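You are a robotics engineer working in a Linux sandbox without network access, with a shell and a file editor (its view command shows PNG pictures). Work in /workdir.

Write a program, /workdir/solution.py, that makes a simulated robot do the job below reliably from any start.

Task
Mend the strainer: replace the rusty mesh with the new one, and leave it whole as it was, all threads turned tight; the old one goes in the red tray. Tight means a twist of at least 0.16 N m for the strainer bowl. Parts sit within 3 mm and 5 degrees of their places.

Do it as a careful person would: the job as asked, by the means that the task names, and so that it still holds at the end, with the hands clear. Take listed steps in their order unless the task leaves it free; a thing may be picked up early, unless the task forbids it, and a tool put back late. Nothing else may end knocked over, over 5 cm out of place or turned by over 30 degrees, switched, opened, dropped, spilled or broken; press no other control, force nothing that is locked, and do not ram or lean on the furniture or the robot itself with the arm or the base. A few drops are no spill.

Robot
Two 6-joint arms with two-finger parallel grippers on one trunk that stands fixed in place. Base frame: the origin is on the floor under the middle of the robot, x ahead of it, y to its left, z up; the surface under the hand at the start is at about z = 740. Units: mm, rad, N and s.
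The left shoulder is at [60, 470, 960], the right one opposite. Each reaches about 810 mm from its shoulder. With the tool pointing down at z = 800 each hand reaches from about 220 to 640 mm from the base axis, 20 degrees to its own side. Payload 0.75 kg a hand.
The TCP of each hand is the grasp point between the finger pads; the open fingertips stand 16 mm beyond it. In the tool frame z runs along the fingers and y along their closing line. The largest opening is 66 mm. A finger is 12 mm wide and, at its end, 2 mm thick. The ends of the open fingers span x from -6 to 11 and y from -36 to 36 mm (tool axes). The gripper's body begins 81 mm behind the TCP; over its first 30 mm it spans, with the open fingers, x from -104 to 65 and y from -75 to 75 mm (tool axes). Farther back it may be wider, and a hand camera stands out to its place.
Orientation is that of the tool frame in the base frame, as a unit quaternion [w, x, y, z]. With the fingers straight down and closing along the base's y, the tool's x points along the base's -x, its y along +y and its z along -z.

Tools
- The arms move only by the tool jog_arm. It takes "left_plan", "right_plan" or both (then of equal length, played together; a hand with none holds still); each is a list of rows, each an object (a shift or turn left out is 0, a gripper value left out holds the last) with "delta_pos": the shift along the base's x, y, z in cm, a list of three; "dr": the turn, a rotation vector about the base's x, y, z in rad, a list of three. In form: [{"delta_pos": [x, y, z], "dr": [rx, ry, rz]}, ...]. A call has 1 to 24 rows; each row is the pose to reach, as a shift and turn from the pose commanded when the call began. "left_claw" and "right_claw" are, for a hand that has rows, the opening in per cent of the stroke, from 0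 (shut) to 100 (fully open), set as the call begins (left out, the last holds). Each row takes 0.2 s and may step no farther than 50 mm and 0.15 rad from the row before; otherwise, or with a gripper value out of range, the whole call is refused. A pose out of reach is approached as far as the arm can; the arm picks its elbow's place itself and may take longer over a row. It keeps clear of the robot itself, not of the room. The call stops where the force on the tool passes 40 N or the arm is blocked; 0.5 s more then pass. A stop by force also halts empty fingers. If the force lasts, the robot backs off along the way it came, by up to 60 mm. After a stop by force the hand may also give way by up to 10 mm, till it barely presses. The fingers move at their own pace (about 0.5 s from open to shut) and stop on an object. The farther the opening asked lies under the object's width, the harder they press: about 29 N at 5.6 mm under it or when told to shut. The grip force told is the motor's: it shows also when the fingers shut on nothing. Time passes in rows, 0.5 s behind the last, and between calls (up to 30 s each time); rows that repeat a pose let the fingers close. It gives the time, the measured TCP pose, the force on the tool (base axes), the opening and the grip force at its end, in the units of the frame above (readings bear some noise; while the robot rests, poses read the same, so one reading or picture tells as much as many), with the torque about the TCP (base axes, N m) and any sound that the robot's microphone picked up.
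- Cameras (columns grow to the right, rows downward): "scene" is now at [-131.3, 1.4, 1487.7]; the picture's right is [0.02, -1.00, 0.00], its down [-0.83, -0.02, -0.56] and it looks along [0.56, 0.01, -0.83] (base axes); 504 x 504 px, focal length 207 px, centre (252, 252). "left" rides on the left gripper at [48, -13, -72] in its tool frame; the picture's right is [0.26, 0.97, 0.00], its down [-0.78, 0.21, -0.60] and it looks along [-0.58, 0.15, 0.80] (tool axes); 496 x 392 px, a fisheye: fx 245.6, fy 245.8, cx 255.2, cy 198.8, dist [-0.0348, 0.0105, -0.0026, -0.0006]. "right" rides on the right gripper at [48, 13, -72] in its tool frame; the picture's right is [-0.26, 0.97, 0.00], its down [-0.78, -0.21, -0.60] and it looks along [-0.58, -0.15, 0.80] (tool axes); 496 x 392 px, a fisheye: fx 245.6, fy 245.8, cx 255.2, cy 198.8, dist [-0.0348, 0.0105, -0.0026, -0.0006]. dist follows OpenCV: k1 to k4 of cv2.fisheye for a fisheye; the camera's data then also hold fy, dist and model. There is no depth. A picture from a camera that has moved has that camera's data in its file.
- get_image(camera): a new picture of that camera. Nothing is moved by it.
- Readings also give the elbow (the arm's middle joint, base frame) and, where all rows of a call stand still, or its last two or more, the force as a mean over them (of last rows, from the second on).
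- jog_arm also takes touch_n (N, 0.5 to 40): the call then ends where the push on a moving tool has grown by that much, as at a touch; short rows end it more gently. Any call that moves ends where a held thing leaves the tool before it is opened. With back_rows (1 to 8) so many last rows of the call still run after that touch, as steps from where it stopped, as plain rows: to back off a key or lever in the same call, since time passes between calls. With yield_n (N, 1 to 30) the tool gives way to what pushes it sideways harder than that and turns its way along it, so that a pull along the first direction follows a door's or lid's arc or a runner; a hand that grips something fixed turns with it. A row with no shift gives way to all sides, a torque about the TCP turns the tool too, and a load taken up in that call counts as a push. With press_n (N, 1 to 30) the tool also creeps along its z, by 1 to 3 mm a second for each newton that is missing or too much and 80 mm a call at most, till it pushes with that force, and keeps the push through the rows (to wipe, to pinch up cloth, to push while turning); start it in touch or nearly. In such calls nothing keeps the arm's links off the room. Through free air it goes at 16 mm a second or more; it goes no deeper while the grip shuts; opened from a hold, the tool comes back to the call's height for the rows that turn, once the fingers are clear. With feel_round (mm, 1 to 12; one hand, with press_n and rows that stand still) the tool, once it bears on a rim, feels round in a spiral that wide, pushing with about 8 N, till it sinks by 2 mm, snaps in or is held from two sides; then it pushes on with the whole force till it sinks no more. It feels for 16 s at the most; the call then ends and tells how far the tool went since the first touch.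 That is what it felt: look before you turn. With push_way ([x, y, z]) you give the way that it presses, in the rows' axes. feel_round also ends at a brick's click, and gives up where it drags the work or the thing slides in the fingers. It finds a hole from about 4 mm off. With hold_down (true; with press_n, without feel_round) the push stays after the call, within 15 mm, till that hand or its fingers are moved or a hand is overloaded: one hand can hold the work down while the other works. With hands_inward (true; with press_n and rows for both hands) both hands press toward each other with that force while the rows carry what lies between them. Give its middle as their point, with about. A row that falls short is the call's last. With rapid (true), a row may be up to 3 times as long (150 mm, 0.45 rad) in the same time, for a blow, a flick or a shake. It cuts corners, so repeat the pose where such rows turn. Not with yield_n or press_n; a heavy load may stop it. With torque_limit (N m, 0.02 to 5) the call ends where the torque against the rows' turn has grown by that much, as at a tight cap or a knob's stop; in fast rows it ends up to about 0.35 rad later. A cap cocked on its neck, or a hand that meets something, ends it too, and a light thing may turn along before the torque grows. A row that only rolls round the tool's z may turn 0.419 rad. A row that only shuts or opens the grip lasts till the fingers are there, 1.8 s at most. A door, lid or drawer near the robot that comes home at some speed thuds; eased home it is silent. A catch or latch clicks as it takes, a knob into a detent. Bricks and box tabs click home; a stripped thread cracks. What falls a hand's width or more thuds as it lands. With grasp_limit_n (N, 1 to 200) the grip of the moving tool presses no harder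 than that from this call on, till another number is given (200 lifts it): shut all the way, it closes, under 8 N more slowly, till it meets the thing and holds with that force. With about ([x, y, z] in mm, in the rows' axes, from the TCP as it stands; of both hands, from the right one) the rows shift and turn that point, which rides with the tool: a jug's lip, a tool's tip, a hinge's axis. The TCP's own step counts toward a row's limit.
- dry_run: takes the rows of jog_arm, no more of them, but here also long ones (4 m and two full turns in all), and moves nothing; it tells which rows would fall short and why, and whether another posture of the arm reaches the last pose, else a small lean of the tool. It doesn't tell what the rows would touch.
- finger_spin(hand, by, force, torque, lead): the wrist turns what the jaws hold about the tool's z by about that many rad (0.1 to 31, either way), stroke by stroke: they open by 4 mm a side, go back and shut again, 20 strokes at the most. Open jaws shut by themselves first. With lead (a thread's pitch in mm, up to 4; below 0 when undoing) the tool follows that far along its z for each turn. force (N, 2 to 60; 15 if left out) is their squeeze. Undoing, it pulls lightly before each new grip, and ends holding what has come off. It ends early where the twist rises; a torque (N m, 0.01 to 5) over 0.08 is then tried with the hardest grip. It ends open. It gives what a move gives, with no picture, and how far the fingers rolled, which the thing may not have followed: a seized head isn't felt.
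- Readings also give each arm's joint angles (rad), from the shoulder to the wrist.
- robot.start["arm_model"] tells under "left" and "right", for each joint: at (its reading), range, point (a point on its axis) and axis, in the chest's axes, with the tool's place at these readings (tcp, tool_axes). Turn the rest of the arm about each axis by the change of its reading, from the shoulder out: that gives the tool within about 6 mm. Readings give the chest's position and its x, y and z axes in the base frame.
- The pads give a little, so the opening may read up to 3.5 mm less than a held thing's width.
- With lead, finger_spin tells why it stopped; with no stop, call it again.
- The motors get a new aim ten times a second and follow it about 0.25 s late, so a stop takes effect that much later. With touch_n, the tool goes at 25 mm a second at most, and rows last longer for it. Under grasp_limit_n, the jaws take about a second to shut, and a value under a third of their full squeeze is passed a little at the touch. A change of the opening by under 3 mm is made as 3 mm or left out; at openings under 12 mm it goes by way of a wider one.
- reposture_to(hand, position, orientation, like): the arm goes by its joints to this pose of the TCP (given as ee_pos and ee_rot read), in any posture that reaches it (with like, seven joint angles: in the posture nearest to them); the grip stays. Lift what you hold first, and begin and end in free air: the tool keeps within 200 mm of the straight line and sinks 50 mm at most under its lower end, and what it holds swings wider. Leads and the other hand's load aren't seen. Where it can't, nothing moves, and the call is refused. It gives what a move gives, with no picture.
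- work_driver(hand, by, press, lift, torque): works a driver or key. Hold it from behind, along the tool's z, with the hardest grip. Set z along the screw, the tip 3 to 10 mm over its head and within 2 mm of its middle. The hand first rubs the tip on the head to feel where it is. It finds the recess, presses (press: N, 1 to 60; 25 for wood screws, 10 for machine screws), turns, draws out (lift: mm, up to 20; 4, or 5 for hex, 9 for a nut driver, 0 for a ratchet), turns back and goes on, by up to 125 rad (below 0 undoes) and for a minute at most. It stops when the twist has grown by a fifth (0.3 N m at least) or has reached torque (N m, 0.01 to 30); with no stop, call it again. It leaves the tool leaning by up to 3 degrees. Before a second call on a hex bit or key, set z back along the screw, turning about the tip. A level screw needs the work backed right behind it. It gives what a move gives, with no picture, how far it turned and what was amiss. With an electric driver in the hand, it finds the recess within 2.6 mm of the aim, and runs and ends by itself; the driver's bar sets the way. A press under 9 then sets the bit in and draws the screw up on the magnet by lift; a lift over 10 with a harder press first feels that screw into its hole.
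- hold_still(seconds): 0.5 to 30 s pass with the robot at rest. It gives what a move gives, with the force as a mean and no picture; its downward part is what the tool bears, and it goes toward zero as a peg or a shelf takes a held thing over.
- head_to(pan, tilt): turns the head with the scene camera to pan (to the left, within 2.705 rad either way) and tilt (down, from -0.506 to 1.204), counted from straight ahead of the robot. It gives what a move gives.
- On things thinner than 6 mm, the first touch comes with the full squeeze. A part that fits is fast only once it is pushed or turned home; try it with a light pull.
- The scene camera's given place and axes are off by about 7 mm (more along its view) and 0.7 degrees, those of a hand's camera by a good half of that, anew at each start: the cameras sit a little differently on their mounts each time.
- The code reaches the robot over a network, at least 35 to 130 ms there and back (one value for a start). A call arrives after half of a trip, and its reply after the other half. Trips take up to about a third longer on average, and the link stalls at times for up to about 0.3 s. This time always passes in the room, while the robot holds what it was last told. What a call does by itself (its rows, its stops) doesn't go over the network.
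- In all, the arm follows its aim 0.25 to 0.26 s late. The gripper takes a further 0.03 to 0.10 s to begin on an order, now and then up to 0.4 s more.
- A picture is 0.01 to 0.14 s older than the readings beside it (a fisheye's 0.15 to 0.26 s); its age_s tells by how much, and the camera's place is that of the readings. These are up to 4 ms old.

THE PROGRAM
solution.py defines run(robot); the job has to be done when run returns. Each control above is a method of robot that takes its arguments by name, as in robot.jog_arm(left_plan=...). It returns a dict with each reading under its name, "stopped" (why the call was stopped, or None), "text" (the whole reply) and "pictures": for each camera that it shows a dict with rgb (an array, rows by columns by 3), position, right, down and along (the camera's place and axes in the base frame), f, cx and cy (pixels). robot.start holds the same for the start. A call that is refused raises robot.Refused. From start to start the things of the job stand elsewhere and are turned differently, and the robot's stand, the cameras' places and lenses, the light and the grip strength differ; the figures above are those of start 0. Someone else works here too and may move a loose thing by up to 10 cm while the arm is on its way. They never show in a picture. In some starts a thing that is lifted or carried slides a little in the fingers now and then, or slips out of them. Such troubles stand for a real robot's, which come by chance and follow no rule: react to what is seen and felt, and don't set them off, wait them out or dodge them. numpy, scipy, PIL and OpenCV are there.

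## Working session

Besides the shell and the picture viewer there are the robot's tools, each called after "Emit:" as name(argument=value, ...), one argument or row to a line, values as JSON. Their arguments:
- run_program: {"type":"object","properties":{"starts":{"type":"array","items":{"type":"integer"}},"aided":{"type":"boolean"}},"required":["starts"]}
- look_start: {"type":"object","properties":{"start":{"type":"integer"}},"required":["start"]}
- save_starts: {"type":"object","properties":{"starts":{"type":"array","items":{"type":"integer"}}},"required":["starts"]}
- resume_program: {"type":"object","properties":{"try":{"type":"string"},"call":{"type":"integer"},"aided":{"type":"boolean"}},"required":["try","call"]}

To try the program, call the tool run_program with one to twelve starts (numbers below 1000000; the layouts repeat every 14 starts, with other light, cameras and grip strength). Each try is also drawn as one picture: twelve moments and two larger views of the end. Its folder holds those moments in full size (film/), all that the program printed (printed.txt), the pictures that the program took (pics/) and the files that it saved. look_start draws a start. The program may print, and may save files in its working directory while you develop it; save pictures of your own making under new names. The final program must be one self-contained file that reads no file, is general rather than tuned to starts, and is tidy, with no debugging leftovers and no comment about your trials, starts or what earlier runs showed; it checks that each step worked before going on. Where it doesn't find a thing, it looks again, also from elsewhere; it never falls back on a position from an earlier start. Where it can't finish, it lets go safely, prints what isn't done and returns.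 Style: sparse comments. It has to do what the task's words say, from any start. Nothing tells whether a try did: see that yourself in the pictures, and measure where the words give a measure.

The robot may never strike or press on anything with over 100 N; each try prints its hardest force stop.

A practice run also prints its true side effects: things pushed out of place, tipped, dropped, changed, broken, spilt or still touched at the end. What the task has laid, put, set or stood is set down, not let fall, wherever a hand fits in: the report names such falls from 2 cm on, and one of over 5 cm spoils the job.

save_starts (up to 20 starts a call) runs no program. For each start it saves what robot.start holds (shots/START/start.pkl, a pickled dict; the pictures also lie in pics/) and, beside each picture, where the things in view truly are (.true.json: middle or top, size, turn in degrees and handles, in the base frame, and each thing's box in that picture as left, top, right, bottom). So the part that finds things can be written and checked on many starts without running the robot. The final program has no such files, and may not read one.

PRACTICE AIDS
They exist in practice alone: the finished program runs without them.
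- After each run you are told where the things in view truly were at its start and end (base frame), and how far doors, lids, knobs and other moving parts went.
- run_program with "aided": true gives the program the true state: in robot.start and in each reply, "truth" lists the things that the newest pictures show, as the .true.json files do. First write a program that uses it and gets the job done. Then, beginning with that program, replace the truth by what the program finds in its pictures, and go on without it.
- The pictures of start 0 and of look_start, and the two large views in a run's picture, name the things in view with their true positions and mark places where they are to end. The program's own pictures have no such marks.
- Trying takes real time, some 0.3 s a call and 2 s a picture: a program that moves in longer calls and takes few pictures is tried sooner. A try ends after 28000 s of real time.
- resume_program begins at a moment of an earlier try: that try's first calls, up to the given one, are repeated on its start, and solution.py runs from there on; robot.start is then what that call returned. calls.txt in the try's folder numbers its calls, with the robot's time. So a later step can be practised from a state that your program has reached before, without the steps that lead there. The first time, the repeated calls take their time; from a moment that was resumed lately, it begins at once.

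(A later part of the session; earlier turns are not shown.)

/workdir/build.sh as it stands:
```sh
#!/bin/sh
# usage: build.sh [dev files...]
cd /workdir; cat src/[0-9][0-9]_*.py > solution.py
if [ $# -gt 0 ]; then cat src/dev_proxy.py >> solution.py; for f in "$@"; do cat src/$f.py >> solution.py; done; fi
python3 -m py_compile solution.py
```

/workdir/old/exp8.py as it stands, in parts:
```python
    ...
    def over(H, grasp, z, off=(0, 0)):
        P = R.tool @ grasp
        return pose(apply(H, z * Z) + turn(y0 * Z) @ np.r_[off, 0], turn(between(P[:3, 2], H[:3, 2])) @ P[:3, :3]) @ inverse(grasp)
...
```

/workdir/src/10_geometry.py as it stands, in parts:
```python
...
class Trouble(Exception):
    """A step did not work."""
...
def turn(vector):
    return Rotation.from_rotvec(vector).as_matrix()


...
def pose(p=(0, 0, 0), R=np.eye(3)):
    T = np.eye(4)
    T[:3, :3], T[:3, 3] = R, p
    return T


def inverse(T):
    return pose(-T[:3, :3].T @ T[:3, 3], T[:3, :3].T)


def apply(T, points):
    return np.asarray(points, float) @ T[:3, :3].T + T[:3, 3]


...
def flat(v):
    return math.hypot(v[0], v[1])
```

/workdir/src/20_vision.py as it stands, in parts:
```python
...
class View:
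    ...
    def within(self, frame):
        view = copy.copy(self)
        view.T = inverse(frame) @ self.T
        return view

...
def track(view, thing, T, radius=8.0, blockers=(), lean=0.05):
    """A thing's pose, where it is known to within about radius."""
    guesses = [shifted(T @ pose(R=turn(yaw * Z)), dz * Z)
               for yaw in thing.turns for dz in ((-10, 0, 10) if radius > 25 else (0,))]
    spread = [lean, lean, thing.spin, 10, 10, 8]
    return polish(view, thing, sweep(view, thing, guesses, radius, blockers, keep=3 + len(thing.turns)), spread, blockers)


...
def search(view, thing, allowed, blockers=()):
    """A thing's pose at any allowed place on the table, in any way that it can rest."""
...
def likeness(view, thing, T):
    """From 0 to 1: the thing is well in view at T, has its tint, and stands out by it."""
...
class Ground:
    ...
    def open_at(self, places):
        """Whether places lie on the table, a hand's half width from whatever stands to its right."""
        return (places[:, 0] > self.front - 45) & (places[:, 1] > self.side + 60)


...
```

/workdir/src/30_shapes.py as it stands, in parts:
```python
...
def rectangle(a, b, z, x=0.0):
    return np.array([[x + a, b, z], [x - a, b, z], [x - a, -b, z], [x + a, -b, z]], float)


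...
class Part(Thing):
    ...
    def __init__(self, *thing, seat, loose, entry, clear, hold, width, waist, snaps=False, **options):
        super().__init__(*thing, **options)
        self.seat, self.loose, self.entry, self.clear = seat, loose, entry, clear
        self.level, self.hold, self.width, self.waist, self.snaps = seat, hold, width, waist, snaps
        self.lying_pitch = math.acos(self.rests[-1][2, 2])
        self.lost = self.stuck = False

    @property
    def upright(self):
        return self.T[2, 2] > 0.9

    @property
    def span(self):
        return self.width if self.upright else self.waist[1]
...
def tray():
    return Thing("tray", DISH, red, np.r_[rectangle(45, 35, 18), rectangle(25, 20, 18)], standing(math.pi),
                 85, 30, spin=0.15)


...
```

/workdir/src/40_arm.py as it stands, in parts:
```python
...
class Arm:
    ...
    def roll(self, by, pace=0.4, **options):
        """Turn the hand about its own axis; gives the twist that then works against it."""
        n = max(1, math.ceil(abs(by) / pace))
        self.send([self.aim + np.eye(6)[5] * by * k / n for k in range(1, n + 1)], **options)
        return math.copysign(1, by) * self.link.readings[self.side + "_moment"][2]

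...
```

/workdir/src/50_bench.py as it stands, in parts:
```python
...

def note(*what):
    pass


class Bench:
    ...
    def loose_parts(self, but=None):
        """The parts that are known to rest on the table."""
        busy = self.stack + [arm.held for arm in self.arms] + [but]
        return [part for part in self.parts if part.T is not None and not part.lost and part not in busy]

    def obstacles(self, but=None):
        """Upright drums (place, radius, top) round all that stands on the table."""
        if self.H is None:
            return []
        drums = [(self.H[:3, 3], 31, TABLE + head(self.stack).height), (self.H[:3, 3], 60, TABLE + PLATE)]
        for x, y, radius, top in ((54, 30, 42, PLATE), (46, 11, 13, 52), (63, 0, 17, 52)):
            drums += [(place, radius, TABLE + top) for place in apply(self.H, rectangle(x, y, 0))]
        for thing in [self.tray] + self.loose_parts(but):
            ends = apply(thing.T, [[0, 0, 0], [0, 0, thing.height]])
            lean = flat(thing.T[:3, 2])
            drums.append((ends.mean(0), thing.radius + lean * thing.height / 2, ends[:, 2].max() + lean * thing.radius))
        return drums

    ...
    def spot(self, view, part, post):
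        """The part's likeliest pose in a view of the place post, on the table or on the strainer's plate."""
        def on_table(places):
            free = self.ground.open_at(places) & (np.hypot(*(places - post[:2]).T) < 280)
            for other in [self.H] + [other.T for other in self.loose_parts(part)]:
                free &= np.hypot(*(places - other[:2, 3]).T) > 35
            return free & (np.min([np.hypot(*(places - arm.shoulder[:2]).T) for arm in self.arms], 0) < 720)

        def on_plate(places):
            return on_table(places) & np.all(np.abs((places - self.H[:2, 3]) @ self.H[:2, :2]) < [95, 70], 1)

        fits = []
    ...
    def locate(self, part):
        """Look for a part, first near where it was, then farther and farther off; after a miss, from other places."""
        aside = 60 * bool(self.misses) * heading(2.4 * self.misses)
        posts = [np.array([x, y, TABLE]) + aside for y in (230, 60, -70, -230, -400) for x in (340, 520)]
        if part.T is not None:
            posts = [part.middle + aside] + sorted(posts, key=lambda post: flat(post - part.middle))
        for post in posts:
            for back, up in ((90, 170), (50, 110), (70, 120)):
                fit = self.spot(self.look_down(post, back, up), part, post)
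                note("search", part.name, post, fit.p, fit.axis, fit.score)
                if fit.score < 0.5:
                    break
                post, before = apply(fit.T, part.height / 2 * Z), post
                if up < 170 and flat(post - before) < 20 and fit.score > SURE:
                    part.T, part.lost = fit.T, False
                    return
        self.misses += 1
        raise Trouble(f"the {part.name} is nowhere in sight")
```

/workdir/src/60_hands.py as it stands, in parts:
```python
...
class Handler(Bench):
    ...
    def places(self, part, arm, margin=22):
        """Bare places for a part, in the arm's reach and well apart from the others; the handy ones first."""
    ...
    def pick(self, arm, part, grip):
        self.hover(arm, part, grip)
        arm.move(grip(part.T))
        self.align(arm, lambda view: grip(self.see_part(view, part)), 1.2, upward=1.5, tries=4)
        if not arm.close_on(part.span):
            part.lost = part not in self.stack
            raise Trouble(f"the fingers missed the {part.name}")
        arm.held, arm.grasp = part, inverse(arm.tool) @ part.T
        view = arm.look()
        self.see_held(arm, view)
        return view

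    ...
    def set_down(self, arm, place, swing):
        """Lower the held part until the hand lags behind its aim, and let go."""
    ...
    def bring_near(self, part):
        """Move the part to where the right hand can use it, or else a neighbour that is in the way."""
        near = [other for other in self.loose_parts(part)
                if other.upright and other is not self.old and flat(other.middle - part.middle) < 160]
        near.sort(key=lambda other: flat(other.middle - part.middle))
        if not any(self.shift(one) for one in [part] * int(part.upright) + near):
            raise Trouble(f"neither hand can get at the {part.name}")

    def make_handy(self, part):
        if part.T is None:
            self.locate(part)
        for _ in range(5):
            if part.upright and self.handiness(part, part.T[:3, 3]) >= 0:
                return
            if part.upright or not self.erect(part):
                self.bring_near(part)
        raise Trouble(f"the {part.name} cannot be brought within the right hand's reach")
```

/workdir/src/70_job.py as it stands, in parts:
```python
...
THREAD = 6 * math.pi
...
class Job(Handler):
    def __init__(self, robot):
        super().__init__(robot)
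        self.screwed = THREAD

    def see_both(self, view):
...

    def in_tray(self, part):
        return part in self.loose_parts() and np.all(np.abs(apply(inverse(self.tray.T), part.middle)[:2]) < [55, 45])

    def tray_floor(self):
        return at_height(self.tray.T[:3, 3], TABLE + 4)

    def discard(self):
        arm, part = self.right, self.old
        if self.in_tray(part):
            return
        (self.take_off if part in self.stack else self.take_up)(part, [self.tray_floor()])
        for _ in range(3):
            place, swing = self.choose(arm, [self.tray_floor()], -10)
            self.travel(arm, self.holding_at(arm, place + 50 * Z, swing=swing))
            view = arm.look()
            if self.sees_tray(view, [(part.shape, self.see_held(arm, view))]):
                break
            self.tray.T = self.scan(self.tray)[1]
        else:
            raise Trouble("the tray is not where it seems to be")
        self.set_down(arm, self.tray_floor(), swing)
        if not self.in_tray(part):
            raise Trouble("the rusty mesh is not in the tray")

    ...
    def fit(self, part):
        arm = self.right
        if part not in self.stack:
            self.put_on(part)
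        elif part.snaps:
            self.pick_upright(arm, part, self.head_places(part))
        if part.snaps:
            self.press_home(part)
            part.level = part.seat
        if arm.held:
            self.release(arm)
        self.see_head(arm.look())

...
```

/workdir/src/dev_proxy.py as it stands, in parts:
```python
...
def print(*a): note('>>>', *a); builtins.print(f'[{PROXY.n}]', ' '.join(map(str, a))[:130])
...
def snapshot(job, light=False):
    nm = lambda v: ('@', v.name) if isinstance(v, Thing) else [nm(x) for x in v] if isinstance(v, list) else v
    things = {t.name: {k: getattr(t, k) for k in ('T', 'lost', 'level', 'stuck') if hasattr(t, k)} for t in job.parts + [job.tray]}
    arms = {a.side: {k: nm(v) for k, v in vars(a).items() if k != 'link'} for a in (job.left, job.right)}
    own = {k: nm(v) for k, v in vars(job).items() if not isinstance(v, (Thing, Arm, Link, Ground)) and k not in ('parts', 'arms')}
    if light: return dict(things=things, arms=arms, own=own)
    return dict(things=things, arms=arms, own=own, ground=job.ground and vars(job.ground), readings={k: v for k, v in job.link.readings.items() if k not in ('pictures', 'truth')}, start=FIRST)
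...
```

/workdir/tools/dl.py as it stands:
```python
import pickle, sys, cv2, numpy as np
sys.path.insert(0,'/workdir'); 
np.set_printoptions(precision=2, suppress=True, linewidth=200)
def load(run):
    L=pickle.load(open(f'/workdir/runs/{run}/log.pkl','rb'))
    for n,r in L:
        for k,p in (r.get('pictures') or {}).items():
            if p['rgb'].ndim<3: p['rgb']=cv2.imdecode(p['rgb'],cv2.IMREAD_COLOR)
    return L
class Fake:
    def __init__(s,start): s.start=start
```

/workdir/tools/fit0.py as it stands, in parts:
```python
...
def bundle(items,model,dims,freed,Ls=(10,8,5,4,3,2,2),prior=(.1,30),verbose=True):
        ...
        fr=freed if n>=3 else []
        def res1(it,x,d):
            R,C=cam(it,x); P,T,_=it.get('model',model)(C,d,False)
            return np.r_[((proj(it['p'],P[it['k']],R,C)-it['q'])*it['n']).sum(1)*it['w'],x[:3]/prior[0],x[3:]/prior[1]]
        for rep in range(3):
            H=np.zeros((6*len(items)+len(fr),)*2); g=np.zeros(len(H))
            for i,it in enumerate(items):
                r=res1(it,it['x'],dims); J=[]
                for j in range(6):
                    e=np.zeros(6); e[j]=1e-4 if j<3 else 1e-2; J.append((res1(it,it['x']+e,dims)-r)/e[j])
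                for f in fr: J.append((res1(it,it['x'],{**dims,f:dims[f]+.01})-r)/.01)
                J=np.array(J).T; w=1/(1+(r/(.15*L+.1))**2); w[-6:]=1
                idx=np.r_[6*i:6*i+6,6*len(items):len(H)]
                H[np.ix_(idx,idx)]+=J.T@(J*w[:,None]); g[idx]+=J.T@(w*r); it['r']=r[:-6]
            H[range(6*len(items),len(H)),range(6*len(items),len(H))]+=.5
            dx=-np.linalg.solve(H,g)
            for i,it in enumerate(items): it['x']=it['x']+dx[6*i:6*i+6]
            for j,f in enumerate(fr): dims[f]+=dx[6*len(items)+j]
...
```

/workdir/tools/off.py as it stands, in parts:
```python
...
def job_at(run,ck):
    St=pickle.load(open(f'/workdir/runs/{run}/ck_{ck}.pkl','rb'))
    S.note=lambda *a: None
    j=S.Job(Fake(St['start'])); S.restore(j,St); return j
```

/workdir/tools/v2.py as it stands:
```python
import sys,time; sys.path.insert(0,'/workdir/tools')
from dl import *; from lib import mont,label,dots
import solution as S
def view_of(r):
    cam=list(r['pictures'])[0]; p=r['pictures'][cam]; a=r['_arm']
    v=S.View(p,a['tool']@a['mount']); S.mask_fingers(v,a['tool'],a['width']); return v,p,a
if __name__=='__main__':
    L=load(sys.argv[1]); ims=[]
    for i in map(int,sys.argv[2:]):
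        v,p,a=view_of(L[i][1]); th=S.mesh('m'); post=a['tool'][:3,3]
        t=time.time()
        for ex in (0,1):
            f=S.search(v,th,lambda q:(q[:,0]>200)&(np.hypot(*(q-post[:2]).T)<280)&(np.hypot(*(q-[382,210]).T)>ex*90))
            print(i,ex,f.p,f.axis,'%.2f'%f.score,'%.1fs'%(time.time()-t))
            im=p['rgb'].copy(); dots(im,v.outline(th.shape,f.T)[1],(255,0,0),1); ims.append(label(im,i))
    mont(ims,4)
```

```bash
cd /workdir && grep -n -E "INJECT|>>>|=====|search|TRUE|erect|shift|park" runs/036_start212/notes.txt | cut -c1-200 | tail -40; echo; grep -n -E "INJECT|>>>|=====|search|TRUE|erect|shift|park" runs/036_start220/notes.txt | cut -c1-200 | tail -70 | head -50; cat tools/off.py
```

```text
18:[30 64s] shift new mesh 1 left
28:[41 96s] park [350.  40. 740.] 0 0.75 False
35:[51 120s] ===== taking off the cover
54:[65 143s] park [ 530. -280.  740.] 0 0.75 False
55:[66 147s] INJECT slip cover [ 529.3 -280.6  906. ]
57:[70 153s] TRUE (strainer cover (530.0 -139.0 769.0) -74 90)
58:[70 153s] >>> While taking off the cover: INJECTED SLIP.
59:[73 157s] search cover [ 531.9 -278.9  906.7] [ 649.8 -253.5  767.8] [ 0.7  0.7 -0. ] 0.332
60:[76 161s] search cover [ 520. -230.  740.] [ 475.3 -171.1  766.8] [1.  0.3 0. ] 0.791
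61:[79 165s] search cover [ 531.2 -155.8  766.9] [ 475.1 -171.5  766.5] [1.  0.3 0. ] 0.801
62:[79 165s] ===== taking off the bowl
110:[137 257s] >>> While taking off the bowl: the right arm was stopped: stopped in row 13 (right hand): the held thing left the tool; the commanded pose is now the measured one.
128:[153 279s] park [ 550. -340.  740.] 0 0.75 False
135:[163 295s] ===== taking off the keeper
157:[179 315s] park [ 550. -480.  740.] 0 0.75 False
164:[189 333s] ===== putting the rusty mesh in the tray
182:[202 354s] park [ 365.2 -340.7  744. ] 0 0.75 False
183:[203 356s] INJECT slip rusty mesh [ 381.3 -181.5  873.4]
185:[207 362s] TRUE (rusty mesh (373.0 -179.0 784.0) -151.0 0)
186:[207 362s] >>> While putting the rusty mesh in the tray: INJECTED SLIP.
187:[212 369s] search rusty mesh [ 375.9 -243.7  898.2] [ 374.4 -193.7  758.5] [-0. -0.  1.] 0.88
188:[215 376s] search rusty mesh [ 374.3 -193.8  784.6] [ 373.2 -194.9  759. ] [-0.  0.  1.] 0.89
196:[224 393s] park [ 365.2 -340.7  744. ] 0 0.75 False
204:[235 412s] ===== putting on the new mesh
207:[238 418s] >>> While putting on the new mesh: the new mesh is not where it was.
208:[244 431s] search new mesh [353.3  37.4 768.5] [451.3  22.8 739.8] [0. 0. 1.] 0.743
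209:[247 438s] search new mesh [451.4  23.  765.9] [450.6  24.7 740.3] [-0. -0.  1.] 0.811
219:[260 462s] INJECT slip new mesh [450.3  17.6 816.9]
220:[264 468s] TRUE (new mesh (248.0 289.0 755.0) -64 90)
221:[264 468s] >>> While putting on the new mesh: INJECTED SLIP.
222:[270 481s] search new mesh [450.7  16.2 892.8] [ 545.  -192.1  757.9] [-0.9 -0.4 -0. ] 0.64
223:[274 492s] search new mesh [ 520.7 -201.8  757.6] [415.1 -55.1 773.1] [ 0.4 -0.9  0. ] 0.504
224:[277 499s] search new mesh [425.5 -79.1 773.1] [441.9 -80.1 756.6] [ 0.6 -0.8 -0. ] 0.549
225:[281 510s] search new mesh [520.  60. 740.] [ 337.4 -134.8  738.6] [-0.  0.  1.] 0.494
226:[285 521s] search new mesh [520. -70. 740.] [442.6 -80.8 754.5] [ 0.6 -0.8  0. ] 0.771
227:[288 527s] search new mesh [ 458.  -101.9  754.5] [444.3 -79.7 753.5] [ 0.6 -0.8  0. ] 0.653
228:[288 527s] >>> While putting on the new mesh: neither hand can get at the new mesh.
229:[290 535s] >>> While putting on the new mesh: neither hand can get at the new mesh.
230:[290 535s] >>> While putting on the new mesh: neither hand can get at the new mesh.
231:[291 538s] >>> NOT DONE putting on the new mesh

75:[116 206s] search cover [635.7  57.4 765.6] [659.9   5.2 766. ] [-0.4  0.9  0. ] 0.513
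76:[120 213s] search cover [ 340. -230.  740.] [532.8 -59.9 739.8] [-0. -0.  1.] 0.231
77:[124 220s] search cover [340.  60. 740.] [614.2  15.1 740.7] [0. 0. 1.] 0.0629
78:[128 226s] search cover [ 520. -400.  740.] [0. 0. 0.] [0. 0. 1.] 0
79:[132 232s] search cover [520. 230. 740.] [659.1   4.5 767.9] [-0.4  0.9 -0. ] 0.632
80:[135 236s] search cover [634.5  57.  767.4] [659.    5.5 767.2] [-0.4  0.9 -0. ] 0.511
81:[138 240s] search cover [634.5  58.  766.4] [659.9   5.4 765.5] [-0.4  0.9  0. ] 0.514
82:[142 247s] search cover [ 340. -400.  740.] [0. 0. 0.] [0. 0. 1.] 0
83:[146 253s] search cover [340. 230. 740.] [573.  184.6 770.2] [ 0.5 -0.9 -0. ] 0.334
84:[146 253s] >>> While taking off the cover: the cover is nowhere in sight.
85:[152 262s] search cover [417.  -46.8 956.9] [611.7  97.9 768.8] [ 0.4 -0.9  0. ] 0.723
86:[156 270s] search cover [637.5  46.  769. ] [659.6   5.8 767.8] [-0.4  0.9 -0. ] 0.511
87:[159 274s] search cover [634.7  58.2 767.1] [660.2   5.  765.1] [-0.4  0.9  0. ] 0.522
88:[163 282s] search cover [475.8 -29.5 740. ] [611.9  98.  767.4] [ 0.4 -0.9  0. ] 0.736
89:[167 291s] search cover [637.6  46.  768. ] [659.2   5.8 767. ] [-0.4  0.9 -0. ] 0.505
90:[170 294s] search cover [634.4  58.2 766. ] [658.6   5.9 767.2] [-0.4  0.9 -0. ] 0.495
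91:[174 302s] search cover [ 475.8 -189.5  740. ] [585.5  79.9 769.2] [ 0.7 -0.7 -0. ] 0.514
92:[178 309s] search cover [626.7  39.1 769.1] [658.3   6.  768. ] [-0.4  0.9 -0. ] 0.512
93:[181 312s] search cover [633.8  58.6 767.3] [659.9   5.3 765.9] [-0.4  0.9  0. ] 0.515
94:[185 321s] search cover [295.8 -29.5 740. ] [517.9   5.4 735.4] [0. 0. 1.] 0.452
95:[189 328s] search cover [475.8 100.5 740. ] [659.3   5.5 767.7] [-0.4  0.9 -0. ] 0.559
96:[192 332s] search cover [635.   58.1 766.8] [659.9   5.2 766.3] [-0.4  0.9  0. ] 0.496
97:[196 340s] search cover [ 295.8 -189.5  740. ] [526.9 -43.3 746.8] [0. 0. 1.] 0.233
98:[200 347s] search cover [295.8 100.5 740. ] [530.6  69.9 736.5] [-0.  0.  1.] 0.0601
99:[204 353s] search cover [ 475.8 -359.5  740. ] [0. 0. 0.] [0. 0. 1.] 0
100:[207 356s] search cover [ 295.8 -359.5  740. ] [0. 0. 0.] [0. 0. 1.] 0
101:[211 361s] search cover [475.8 270.5 740. ] [660.2   5.6 769. ] [-0.4  0.9 -0. ] 0.574
102:[214 366s] search cover [635.1  57.9 768.8] [659.2   5.2 766.6] [-0.4  0.9 -0. ] 0.508
103:[217 369s] search cover [634.9  57.9 765.7] [660.2   4.9 765.5] [-0.4  0.9  0. ] 0.518
104:[220 374s] search cover [295.8 270.5 740. ] [499.1 156.3 742.8] [-0.  0.  1.] 0.216
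105:[220 374s] >>> While taking off the cover: the cover is nowhere in sight.
106:[226 383s] search cover [ 466.5 -147.1  956.9] [612.5  99.  768.7] [ 0.5 -0.9  0. ] 0.74
107:[230 390s] search cover [638.8  47.3 768.9] [659.1   5.6 767. ] [-0.4  0.9 -0. ] 0.517
108:[233 394s] search cover [634.4  58.1 766.1] [660.3   5.4 765.9] [-0.4  0.9  0. ] 0.517
109:[237 401s] search cover [ 525.2 -129.8  740. ] [608.9  96.3 770.6] [ 0.5 -0.9  0. ] 0.628
110:[241 409s] search cover [635.6  44.8 770.6] [659.8   5.7 766. ] [-0.4  0.9  0. ] 0.546
111:[244 412s] search cover [633.9  57.6 768.4] [659.3   5.9 767.2] [-0.4  0.9 -0. ] 0.468
112:[247 416s] search cover [525.2   0.2 740. ] [591.   43.8 740.2] [-0.  0.  1.] 0.321
113:[251 423s] search cover [ 345.2 -129.8  740. ] [521.2 -16.1 740.3] [-0.  0.  1.] 0.235
114:[255 431s] search cover [345.2   0.2 740. ] [0. 0. 0.] [0. 0. 1.] 0
115:[259 437s] search cover [ 525.2 -289.8  740. ] [ 657.4 -132.6  734.4] [ 0. -0.  1.] 0.131
116:[262 441s] search cover [ 345.2 -289.8  740. ] [477.3 -79.3 741.4] [0. 0. 1.] 0.149
117:[266 447s] search cover [525.2 170.2 740. ] [660.2   5.4 768. ] [-0.4  0.9 -0. ] 0.616
118:[269 451s] search cover [634.5  57.4 767.4] [659.9   5.  765.4] [-0.4  0.9  0. ] 0.497
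119:[272 456s] search cover [345.2 170.2 740. ] [574.9 182.6 768. ] [ 0.5 -0.9 -0. ] 0.348
120:[276 462s] search cover [ 525.2 -459.8  740. ] [ 683.3 -484.6  742.4] [0. 0. 1.] 0.122
121:[279 466s] search cover [ 345.2 -459.8  740. ] [0. 0. 0.] [0. 0. 1.] 0
122:[279 466s] >>> While taking off the cover: the cover is nowhere in sight.
123:[284 474s] search cover [497.8 -39.7 956.9] [611.1  97.2 767.8] [ 0.5 -0.9  0. ] 0.692
124:[288 482s] search cover [637.4  45.5 768.1] [659.1   6.2 767.2] [-0.4  0.9 -0. ] 0.504
"""offline job from a checkpoint"""
import sys,time,pickle; sys.path.insert(0,'/workdir/tools')
from dl import *
import solution as S
def job_at(run,ck):
    St=pickle.load(open(f'/workdir/runs/{run}/ck_{ck}.pkl','rb'))
    S.note=lambda *a: None
    j=S.Job(Fake(St['start'])); S.restore(j,St); return j
```

```bash
cd /workdir && cat tools/v4.py; cat tools/ts.py; cat tools/mkset.py; ls tools; grep -n -E "INJECT|TRUE|search" runs/036_start220/notes.txt | head -12 | cut -c1-200
```

```text
"""pictures with the program's beliefs drawn: head (green), held (red). usage: v4.py run zoom idx..."""
import sys,time; sys.path.insert(0,'/workdir/tools')
from dl import *; from lib import mont,label,dots
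from v2 import view_of
import solution as S
def parts(): return {p.name:p for p in (S.cover(),S.bowl(),S.keeper(),S.mesh('rusty mesh'),S.mesh('new mesh'))}
def after(L,i):
    for n,r in L[i+1:]:
        if '_arm' in r: return r['_arm']
if __name__=='__main__':
    L=load(sys.argv[1]); z=float(sys.argv[2]); ims=[]; P=parts()
    for i in map(int,sys.argv[3:]):
        v,p,a=view_of(L[i][1]); b=after(L,i) or a
        im=cv2.resize(p['rgb'],None,fx=z,fy=z,interpolation=cv2.INTER_CUBIC)
        if not __import__('os').environ.get('RAW'):
            dots(im,v.outline(S.head([P[n] for n in a['stack']]).shape,b['H'])[1],(0,255,0),z,.6)
            if a['held'] and b['grasp'] is not None: dots(im,v.outline(P[a['held']].shape,a['tool']@b['grasp'])[1],(255,0,0),z,.6)
        c=v.project(S.apply(a['tool'],[3,0,30]))*z; x=int(np.clip(c[0]-248,0,im.shape[1]-496)); y=int(np.clip(c[1]-260,0,im.shape[0]-392))
        ims.append(label(im[y:y+392,x:x+496].copy(),i))
    mont(ims,3 if len(ims) in (3,5,6,9) else min(4,len(ims)))
"""search test. usage: ts.py part [max]"""
import sys; sys.path.insert(0,'/workdir/tools')
from v4 import *
import glob
P=parts(); nm=sys.argv[1]; part=P[nm]; rows=[]; ims=[]
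items=[x for f in sorted(glob.glob('/workdir/sets/*.pkl')) for x in pickle.load(open(f,'rb')) if nm in x[3]]
todo=[]
for run,i,r,now,Tt in items:
    a=r['_arm']; c,yaw,tilt=now[nm]
    if np.hypot(*(c-a['tool'][:3,3])[:2])<200: todo.append((run,i,r,now,Tt))
mx=int(sys.argv[2]) if len(sys.argv)>2 else 24
ly=[x for x in todo if x[3][nm][2]>20]; up=[x for x in todo if x[3][nm][2]<=20]
pick=lambda l,n:[l[int(k)] for k in np.unique(np.linspace(0,len(l)-1,n).round())] if l else []
for run,i,r,now,Tt in pick(ly,mx//2)+pick(up,mx//2):
    a=r['_arm']; c,yaw,tilt=now[nm]; p=r['pictures'][a['side']]; p['rgb']=cv2.imdecode(p['rgb'],cv2.IMREAD_COLOR)
    v,p,a=view_of(r)
    if not v.shows(v.project(c[None]))[0]: continue
    others=[a['H'][:3,3]]+[x[0] for k,x in now.items() if k!=nm]
    allowed=lambda q:(np.hypot(*(q-a['tool'][:2,3]).T)<330)&(q[:,0]>200)&np.all([np.hypot(*(q-o[:2]).T)>45 for o in others],0)
    t0=time.time(); f=S.search(v,part,allowed,[(S.head([P[n] for n in a['stack']]).shape,a['H'])])
    err=np.hypot(*(S.apply(f.T,part.height/2*S.Z)-c)[:2]); ft=np.degrees(np.arccos(np.clip(f.T[2,2],-1,1)))
    rows.append('%s/%d t%.0f>%.0f e%.0f s%.2f%s'%(run[-3:],i,tilt,ft,err,f.score,'' if err<15 and f.score>.5 and abs(ft-tilt)<25 else ' XX')); dt=time.time()-t0
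    im=p['rgb'].copy(); dots(im,v.outline(part.shape,f.T)[1],(0,255,255),1,.5); u=v.project(c[None])[0].astype(int); x=np.clip(u[0]-62,0,496-124); y=np.clip(u[1]-62,0,392-124)
    ims.append(label(cv2.resize(im[y:y+124,x:x+124],None,fx=2,fy=2),'%s/%d'%(run[-3:],i)))
print(' | '.join(rows),'| %.1fs'%dt,'bad',sum('XX' in r for r in rows),'of',len(rows)); mont(ims[:24],6)
"""collect pictures taken from above with an empty hand + true part places (program frame) -> /tmp/set_<run>.pkl"""
import sys; sys.path.insert(0,'/workdir/tools')
from v4 import *
import glob
NM={'strainer cover':'cover','strainer bowl':'bowl','mesh keeper':'keeper','rusty mesh':'rusty mesh','new mesh':'new mesh'}
P=parts()
for run in sys.argv[1:]:
    L=pickle.load(open('/workdir/runs/'+run+'/log.pkl','rb')); truth={}; out=[]; seen=set(); d=None
    for i,(n,r) in enumerate(L):
        for t in r.get('truth') or []: truth[t['name']]=t
        a=r.get('_arm')
        if not a or a['H'] is None or i<25 or a['held'] or a['width']<60 or a['tool'][2,3]<850 or a['tool'][2,2]>-.995: continue
        d=a['H'][:3,3]-truth['strainer head']['centre']; d[2]=0
        key=(a['side'],)+tuple(np.round(a['tool'][:3,3]/25))+tuple(a['stack'])
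        if key in seen: continue
        seen.add(key)
        now={NM[t['name']]:(np.array(t['centre'])+d,t['yaw'],t['tilt']) for t in r.get('truth') or [] if t['name'] in NM and NM[t['name']] not in a['stack']}
        if now: out.append((run,i,{k:v for k,v in r.items() if k in ('pictures','_arm')},now,r['_snap']['things']['tray']['T']))
    pickle.dump(out,open('/workdir/sets/%s.pkl'%run,'wb')); print(run,len(out)); del L
dims.py
dims2.py
dims3.py
dl.py
drift.py
fing.py
fit0.py
kin.py
lib.py
mkset.py
mont.py
n.sh
off.py
p.sh
plan.py
plot.py
s1.py
s2.py
srv.py
srv2.py
t1.py
t2.py
t3.py
t4.py
t5.py
ts.py
v1.py
v2.py
v3.py
v4.py
v5.py
v6.py
v7.py
w1.py
16:[27 53s] search new mesh [340. 230. 740.] [391.1 278.9 747. ] [-0.  0.  1.] 0.79
17:[30 61s] search new mesh [391.  279.1 773.2] [388.3 279.7 750.5] [-0.  0.  1.] 0.821
62:[74 138s] INJECT slip cover [410.4 -35.8 901.5]
63:[78 144s] TRUE (strainer cover (625.0 41 769.0) -154.0 90)
64:[78 144s] >>> While taking off the cover: INJECTED SLIP.
65:[81 147s] search cover [461.3 -87.3 956.9] [608.6  95.1 770.8] [ 0.5 -0.9 -0. ] 0.758
66:[85 156s] search cover [636.3  44.1 770.4] [660.2   5.3 765.6] [-0.4  0.9  0. ] 0.541
67:[88 159s] search cover [634.3  57.1 767.7] [659.2   5.8 767.8] [-0.4  0.9 -0. ] 0.496
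68:[92 168s] search cover [520. -70. 740.] [611.9  98.5 768.1] [ 0.4 -0.9  0. ] 0.709
69:[96 176s] search cover [637.8  46.6 768.4] [659.4   5.9 765.8] [-0.4  0.9  0. ] 0.513
70:[99 179s] search cover [633.8  57.9 768.3] [659.    6.  767.4] [-0.4  0.9 -0. ] 0.511
71:[103 187s] search cover [340. -70. 740.] [515.7  -7.  740.2] [-0. -0.  1.] 0.191
```

```bash
cd /workdir && RAW=1 python3 tools/v4.py 036_start220 1 81 85 88 92
```

```text
(no output)
```

View /tmp/m.png

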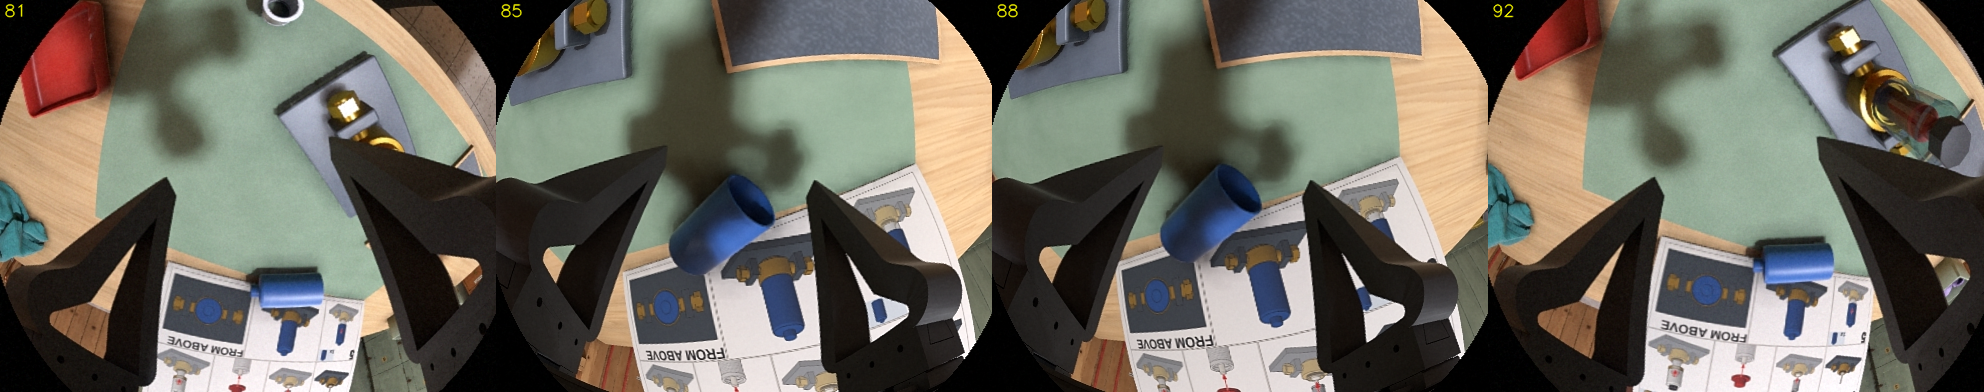

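```bash
cd /workdir && ls runs/036_start220/*.pkl; cat > /tmp/t.py <<'E'
import sys; sys.path.insert(0,'/workdir/tools')
from off import *; from v4 import *
import glob
run='036_start220'; L=load(run); cks=sorted(int(f.split('_')[-1][:-4]) for f in glob.glob(f'/workdir/runs/{run}/ck_*.pkl'))
j=job_at(run,max(c for c in cks if c<81)); j.stack=j.stack[:3]
for i in (81,85,88,92):
    v,p,a=view_of(L[i][1])
    for lim in (720,800):
        al=lambda q: (np.min([np.hypot(*(q - arm.shoulder[:2]).T) for arm in j.arms], 0) < lim)&(np.hypot(*(q-[630,50]).T)<280)
        f=S.search(v,j.cover,al); print(i,lim,f.p,f.axis,round(f.score,2))
    T=S.pose([611,98,768],S.turn(-1.13*S.Z)@S.turn(-np.pi/2*S.Y)@S.turn(np.pi*S.X))
    f=S.track(v,j.cover,T,25,lean=.1); print('  true',f.p,f.axis,f.score,f.weakest,S.likeness(v,j.cover,f.T))
E
python3 /tmp/t.py
```

```text
runs/036_start220/ck_0.pkl
runs/036_start220/ck_13.pkl
runs/036_start220/ck_23.pkl
runs/036_start220/ck_4.pkl
runs/036_start220/ck_56.pkl
runs/036_start220/log.pkl
81 720 [608.6  95.1 770.8] [ 0.5 -0.9 -0. ] 0.76
81 800 [608.3  94.9 771. ] [ 0.5 -0.9 -0. ] 0.77
  true [608.   94.6 771.8] [ 0.5 -0.9 -0. ] 0.7834779462744875 0.752046743666346 1
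85 720 [660.2   5.3 765.6] [-0.4  0.9  0. ] 0.54
85 800 [617.5  94.1 766. ] [ 0.4 -0.9  0. ] 0.83
  true [617.5  94.1 765.9] [ 0.4 -0.9  0. ] 0.8495950237658682 0.8287322734362529 1
88 720 [659.2   5.8 767.8] [-0.4  0.9 -0. ] 0.5
88 800 [617.7  94.  766.6] [ 0.4 -0.9  0. ] 0.83
  true [617.8  94.  766.5] [ 0.4 -0.9  0. ] 0.8453287238968713 0.8299660279061267 1
92 720 [611.9  98.5 768.1] [ 0.4 -0.9  0. ] 0.71
92 800 [612.   98.6 768. ] [ 0.4 -0.9  0. ] 0.71
  true [612.1  98.5 767.9] [ 0.4 -0.9  0. ] 0.7677643301122289 0.6970561234038287 1
```

```bash
cd /workdir && for r in 211 214 215 216 218 219 222; do echo == $r; grep -E "INJECT s|TRUE|steady|NOT" runs/036_start$r/notes.txt | cut -c1-140; done; grep -l "left the tool" runs/*/notes.txt | wc -l; ls -d runs/*/ | wc -l; grep -H -E "left the tool" runs/0[23]*/notes.txt | grep ">>>" | cut -c1-110
```

```text
== 211
[129 243s] INJECT slip bowl [ 412.3 -168.   880.9]
[133 248s] TRUE (strainer bowl (-318.0 41 25) -127.0 90)
[312 993s] >>> NOT DONE taking off the bowl
== 214
[199 319s] INJECT slip rusty mesh [ 316.5 -218.4  872.9]
[203 325s] TRUE (rusty mesh (322.0 -226.0 766.0) -100.0 0)
[315 480s] INJECT slip keeper [ 430.6 -216.6  876.8]
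[319 486s] TRUE (mesh keeper (438.0 -221.0 748.0) -107.0 0)
[369 547s] INJECT slip bowl [ 591.4 -297.6  823.4]
[373 553s] TRUE (strainer bowl (600.0 -301.0 786.0) 78 0)
== 215
[74 164s] INJECT slip cover [510.8 -61.4 877.6]
[78 170s] TRUE (strainer cover (557.0 8 769.0) -39 90)
[172 315s] steady 100.7 [ 70.9 -42.1  17.7] 0.6
[192 347s] INJECT slip keeper [ 365.  -308.2  955.1]
[196 354s] TRUE (mesh keeper (255.0 -335.0 8) -65 0)
[308 508s] >>> NOT DONE taking off the keeper
== 216
[75 151s] INJECT slip cover [ 446.  -130.8  906.8]
[79 157s] TRUE (strainer cover (613.0 -116.0 769.0) 19 90)
[141 255s] INJECT slip bowl [ 466.6 -222.9  879.5]
[145 261s] TRUE (strainer bowl (446.0 -271.0 765.0) -47 90)
[174 316s] INJECT slip keeper [ 539.7 -223.3  874.4]
[178 322s] TRUE (mesh keeper (544.0 -225.0 748.0) -139.0 0)
== 218
[68 150s] INJECT slip cover [437.5 -91.6 902.6]
[72 157s] TRUE (strainer cover (634.0 -228.0 769.0) 161.0 90)
[150 281s] INJECT slip bowl [412.7 -73.2 878.9]
[154 287s] TRUE (strainer bowl (692.0 -460.0 767.0) -134.0 94)
[347 668s] INJECT slip bowl [ 622.2 -521.3  838.9]
[351 674s] TRUE (strainer bowl (612.0 -521.0 765.0) -168.0 90)
== 219
[76 149s] steady 140 [67.3 46.4 18.1] 0.75
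[105 195s] INJECT slip cover [ 376.3 -252.9  907.9]
[109 202s] TRUE (strainer cover (-552.0 -99 29) -24 90)
[222 360s] >>> NOT DONE taking off the cover
== 222
[69 137s] INJECT slip cover [373.8 -71.3 904.7]
[73 143s] TRUE (strainer cover (355.0 -66 816.0) -103.0 0)
[507 767s] INJECT slip cover [ 371.8 -121.6  845.2]
[511 773s] TRUE (strainer cover (491.0 -369.0 769.0) 112.0 90)
8
100
runs/025_start0/notes.txt:[154 236s] >>> While taking off the bowl: the right arm was stopped: stopped in row 
runs/031_start113/notes.txt:[170 278s] >>> While taking off the keeper: the right arm was stopped: stopped in 
runs/033_start140/notes.txt:[66 127s] >>> While taking off the cover: the right arm was stopped: stopped in ro
runs/033_start142/notes.txt:[135 240s] >>> While taking off the bowl: the right arm was stopped: stopped in ro
runs/034_start147/notes.txt:[141 235s] >>> While taking off the bowl: the right arm was stopped: stopped in ro
runs/034_start147/notes.txt:[258 412s] >>> While putting the rusty mesh in the tray: the right arm was stopped
runs/035_start201/notes.txt:[280 440s] >>> While screwing on the bowl: the right arm was stopped: stopped in r
runs/036_start212/notes.txt:[137 257s] >>> While taking off the bowl: the right arm was stopped: stopped in ro
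runs/036_start222/notes.txt:[305 475s] >>> While screwing on the bowl: the right arm was stopped: stopped in r
runs/036_start222/notes.txt:[325 521s] >>> While screwing on the bowl: the right arm was stopped: stopped in r
```

```bash
cd /workdir && python3 - <<'E'
import re
def sub(f,a,b):
    s=open(f).read(); assert s.count(a)==1,(f,a,s.count(a)); open(f,'w').write(s.replace(a,b))
B='src/50_bench.py'; J='src/70_job.py'; H='src/60_hands.py'; S='src/30_shapes.py'
sub(J,'''    def in_tray(self, part):
        return part in self.loose_parts() and np.all(np.abs(apply(inverse(self.tray.T), part.middle)[:2]) < [55, 45])

''','')
sub(B,'''    def obstacles(self, but=None):''','''    def in_tray(self, part):
        return part in self.loose_parts() and within(part.middle, self.tray.T, 55, 45)

    def obstacles(self, but=None):''')
sub(B,'''        for thing in [self.tray] + self.loose_parts(but):
''','''        things = self.loose_parts(but)
        if self.in_tray(but):
            corners = apply(self.tray.T, rectangle(63, 53, self.tray.height))
            drums += [(place, 4, place[2]) for place in np.linspace(corners, np.roll(corners, 1, 0), 16).reshape(-1, 3)]
        else:
            things.append(self.tray)
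        for thing in things:
''')
sub(B,'''def note(*what):''','''def within(places, T, a, b):
    """Whether places, seen from above, lie in a rectangle of these half sizes about T."""
    return np.all(np.abs((places[..., :2] - T[:2, 3]) @ T[:2, :2]) < [a, b], -1)


def note(*what):''')
sub(B,'''        def on_table(places):
            free = self.ground.open_at(places) & (np.hypot(*(places - post[:2]).T) < 280)
            for other in [self.H] + [other.T for other in self.loose_parts(part)]:
                free &= np.hypot(*(places - other[:2, 3]).T) > 35
            return free & (np.min([np.hypot(*(places - arm.shoulder[:2]).T) for arm in self.arms], 0) < 720)

        def on_plate(places):
            return on_table(places) & np.all(np.abs((places - self.H[:2, 3]) @ self.H[:2, :2]) < [95, 70], 1)
''','''        decoys = [place for place in part.failures if sum(flat(place - other) < 25 for other in part.failures) > 1]

        def free(places):
            fit = self.ground.open_at(places) & (np.hypot(*(places - post[:2]).T) < 280)
            for taken in [self.H[:3, 3]] + [other.middle for other in self.loose_parts(part)] + decoys:
                fit &= np.hypot(*(places - taken[:2]).T) > 30
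            return fit & (np.min([np.hypot(*(places - arm.shoulder[:2]).T) for arm in self.arms], 0) < 760)

        def on_table(places):
            return free(places) & ~within(places, self.H, 80, 55)

        def on_plate(places):
            return free(places) & within(places, self.H, 95, 70) & ~within(places, self.H, 75, 18)
''')
sub(B,'''        self.misses += 1
''','''        self.misses, part.failures = self.misses + 1, []
''')
sub(S,'''        self.lost = self.stuck = False
''','''        self.lost = self.stuck = False
        self.failures = []

    def doubt(self):
        """Have the part looked for anew; a place where it twice could not be taken is then passed over."""
        self.lost = True
        self.failures.append(self.middle)
''')
sub(H,'''            part.lost = part not in self.stack
            raise''','''            if part not in self.stack:
                part.doubt()
            raise''')
sub(H,'''        arm.held, arm.grasp = part, inverse(arm.tool) @ part.T
''','''        arm.held, arm.grasp, part.failures = part, inverse(arm.tool) @ part.T, []
''')
sub(H,'''            raise Trouble(f"neither hand''','''            part.doubt()
            raise Trouble(f"neither hand''')
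sub(J,'''        arm, part = self.right, self.old
        if self.in_tray(part):
            return
''','''        """Stand the rusty mesh in the tray; if it has fallen in, try once to set it down there by hand."""
        arm, part = self.right, self.old
        if self.in_tray(part):
            if self.discarded:
                return
            self.discarded = True
''')
sub(J,'''        self.set_down(arm, self.tray_floor(), swing)
''','''        self.set_down(arm, self.tray_floor(), swing)
        self.discarded = True
''')
sub(J,'''        self.screwed = THREAD
''','''        self.screwed, self.discarded = THREAD, False
''')
sub(J,'range(5):\n            try:','range(6):\n            try:')
sub('src/dev_proxy.py',"('T', 'lost', 'level', 'stuck')","('T', 'lost', 'level', 'stuck', 'failures')")
E
cat > src/x5.py <<'E'
RESUME = ('036_start210', 211)
E
./build.sh none x5; cat runs/036_start210/calls.txt | sed -n 228,240p; ls runs/036_start210/*.pkl; ls runs/036_start212/*.pkl
```

```text
228 390.8 s jog_arm
229 390.9 s get_image
230 392.3 s jog_arm
231 395.5 s jog_arm
232 398.4 s jog_arm
233 399.4 s jog_arm
234 400.8 s jog_arm
235 404.4 s hold_still
236 404.5 s get_image
237 406.7 s jog_arm
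238 409.2 s jog_arm
239 410.2 s jog_arm
240 412.2 s jog_arm
runs/036_start210/ck_0.pkl
runs/036_start210/ck_104.pkl
runs/036_start210/ck_13.pkl
runs/036_start210/ck_180.pkl
runs/036_start210/ck_211.pkl
runs/036_start210/ck_23.pkl
runs/036_start210/ck_244.pkl
runs/036_start210/ck_282.pkl
runs/036_start210/ck_309.pkl
runs/036_start210/ck_4.pkl
runs/036_start210/ck_425.pkl
runs/036_start210/ck_462.pkl
runs/036_start210/ck_469.pkl
runs/036_start210/ck_78.pkl
runs/036_start210/log.pkl
runs/036_start212/ck_0.pkl
runs/036_start212/ck_13.pkl
runs/036_start212/ck_163.pkl
runs/036_start212/ck_189.pkl
runs/036_start212/ck_23.pkl
runs/036_start212/ck_235.pkl
runs/036_start212/ck_4.pkl
runs/036_start212/ck_51.pkl
runs/036_start212/ck_79.pkl
runs/036_start212/log.pkl
```

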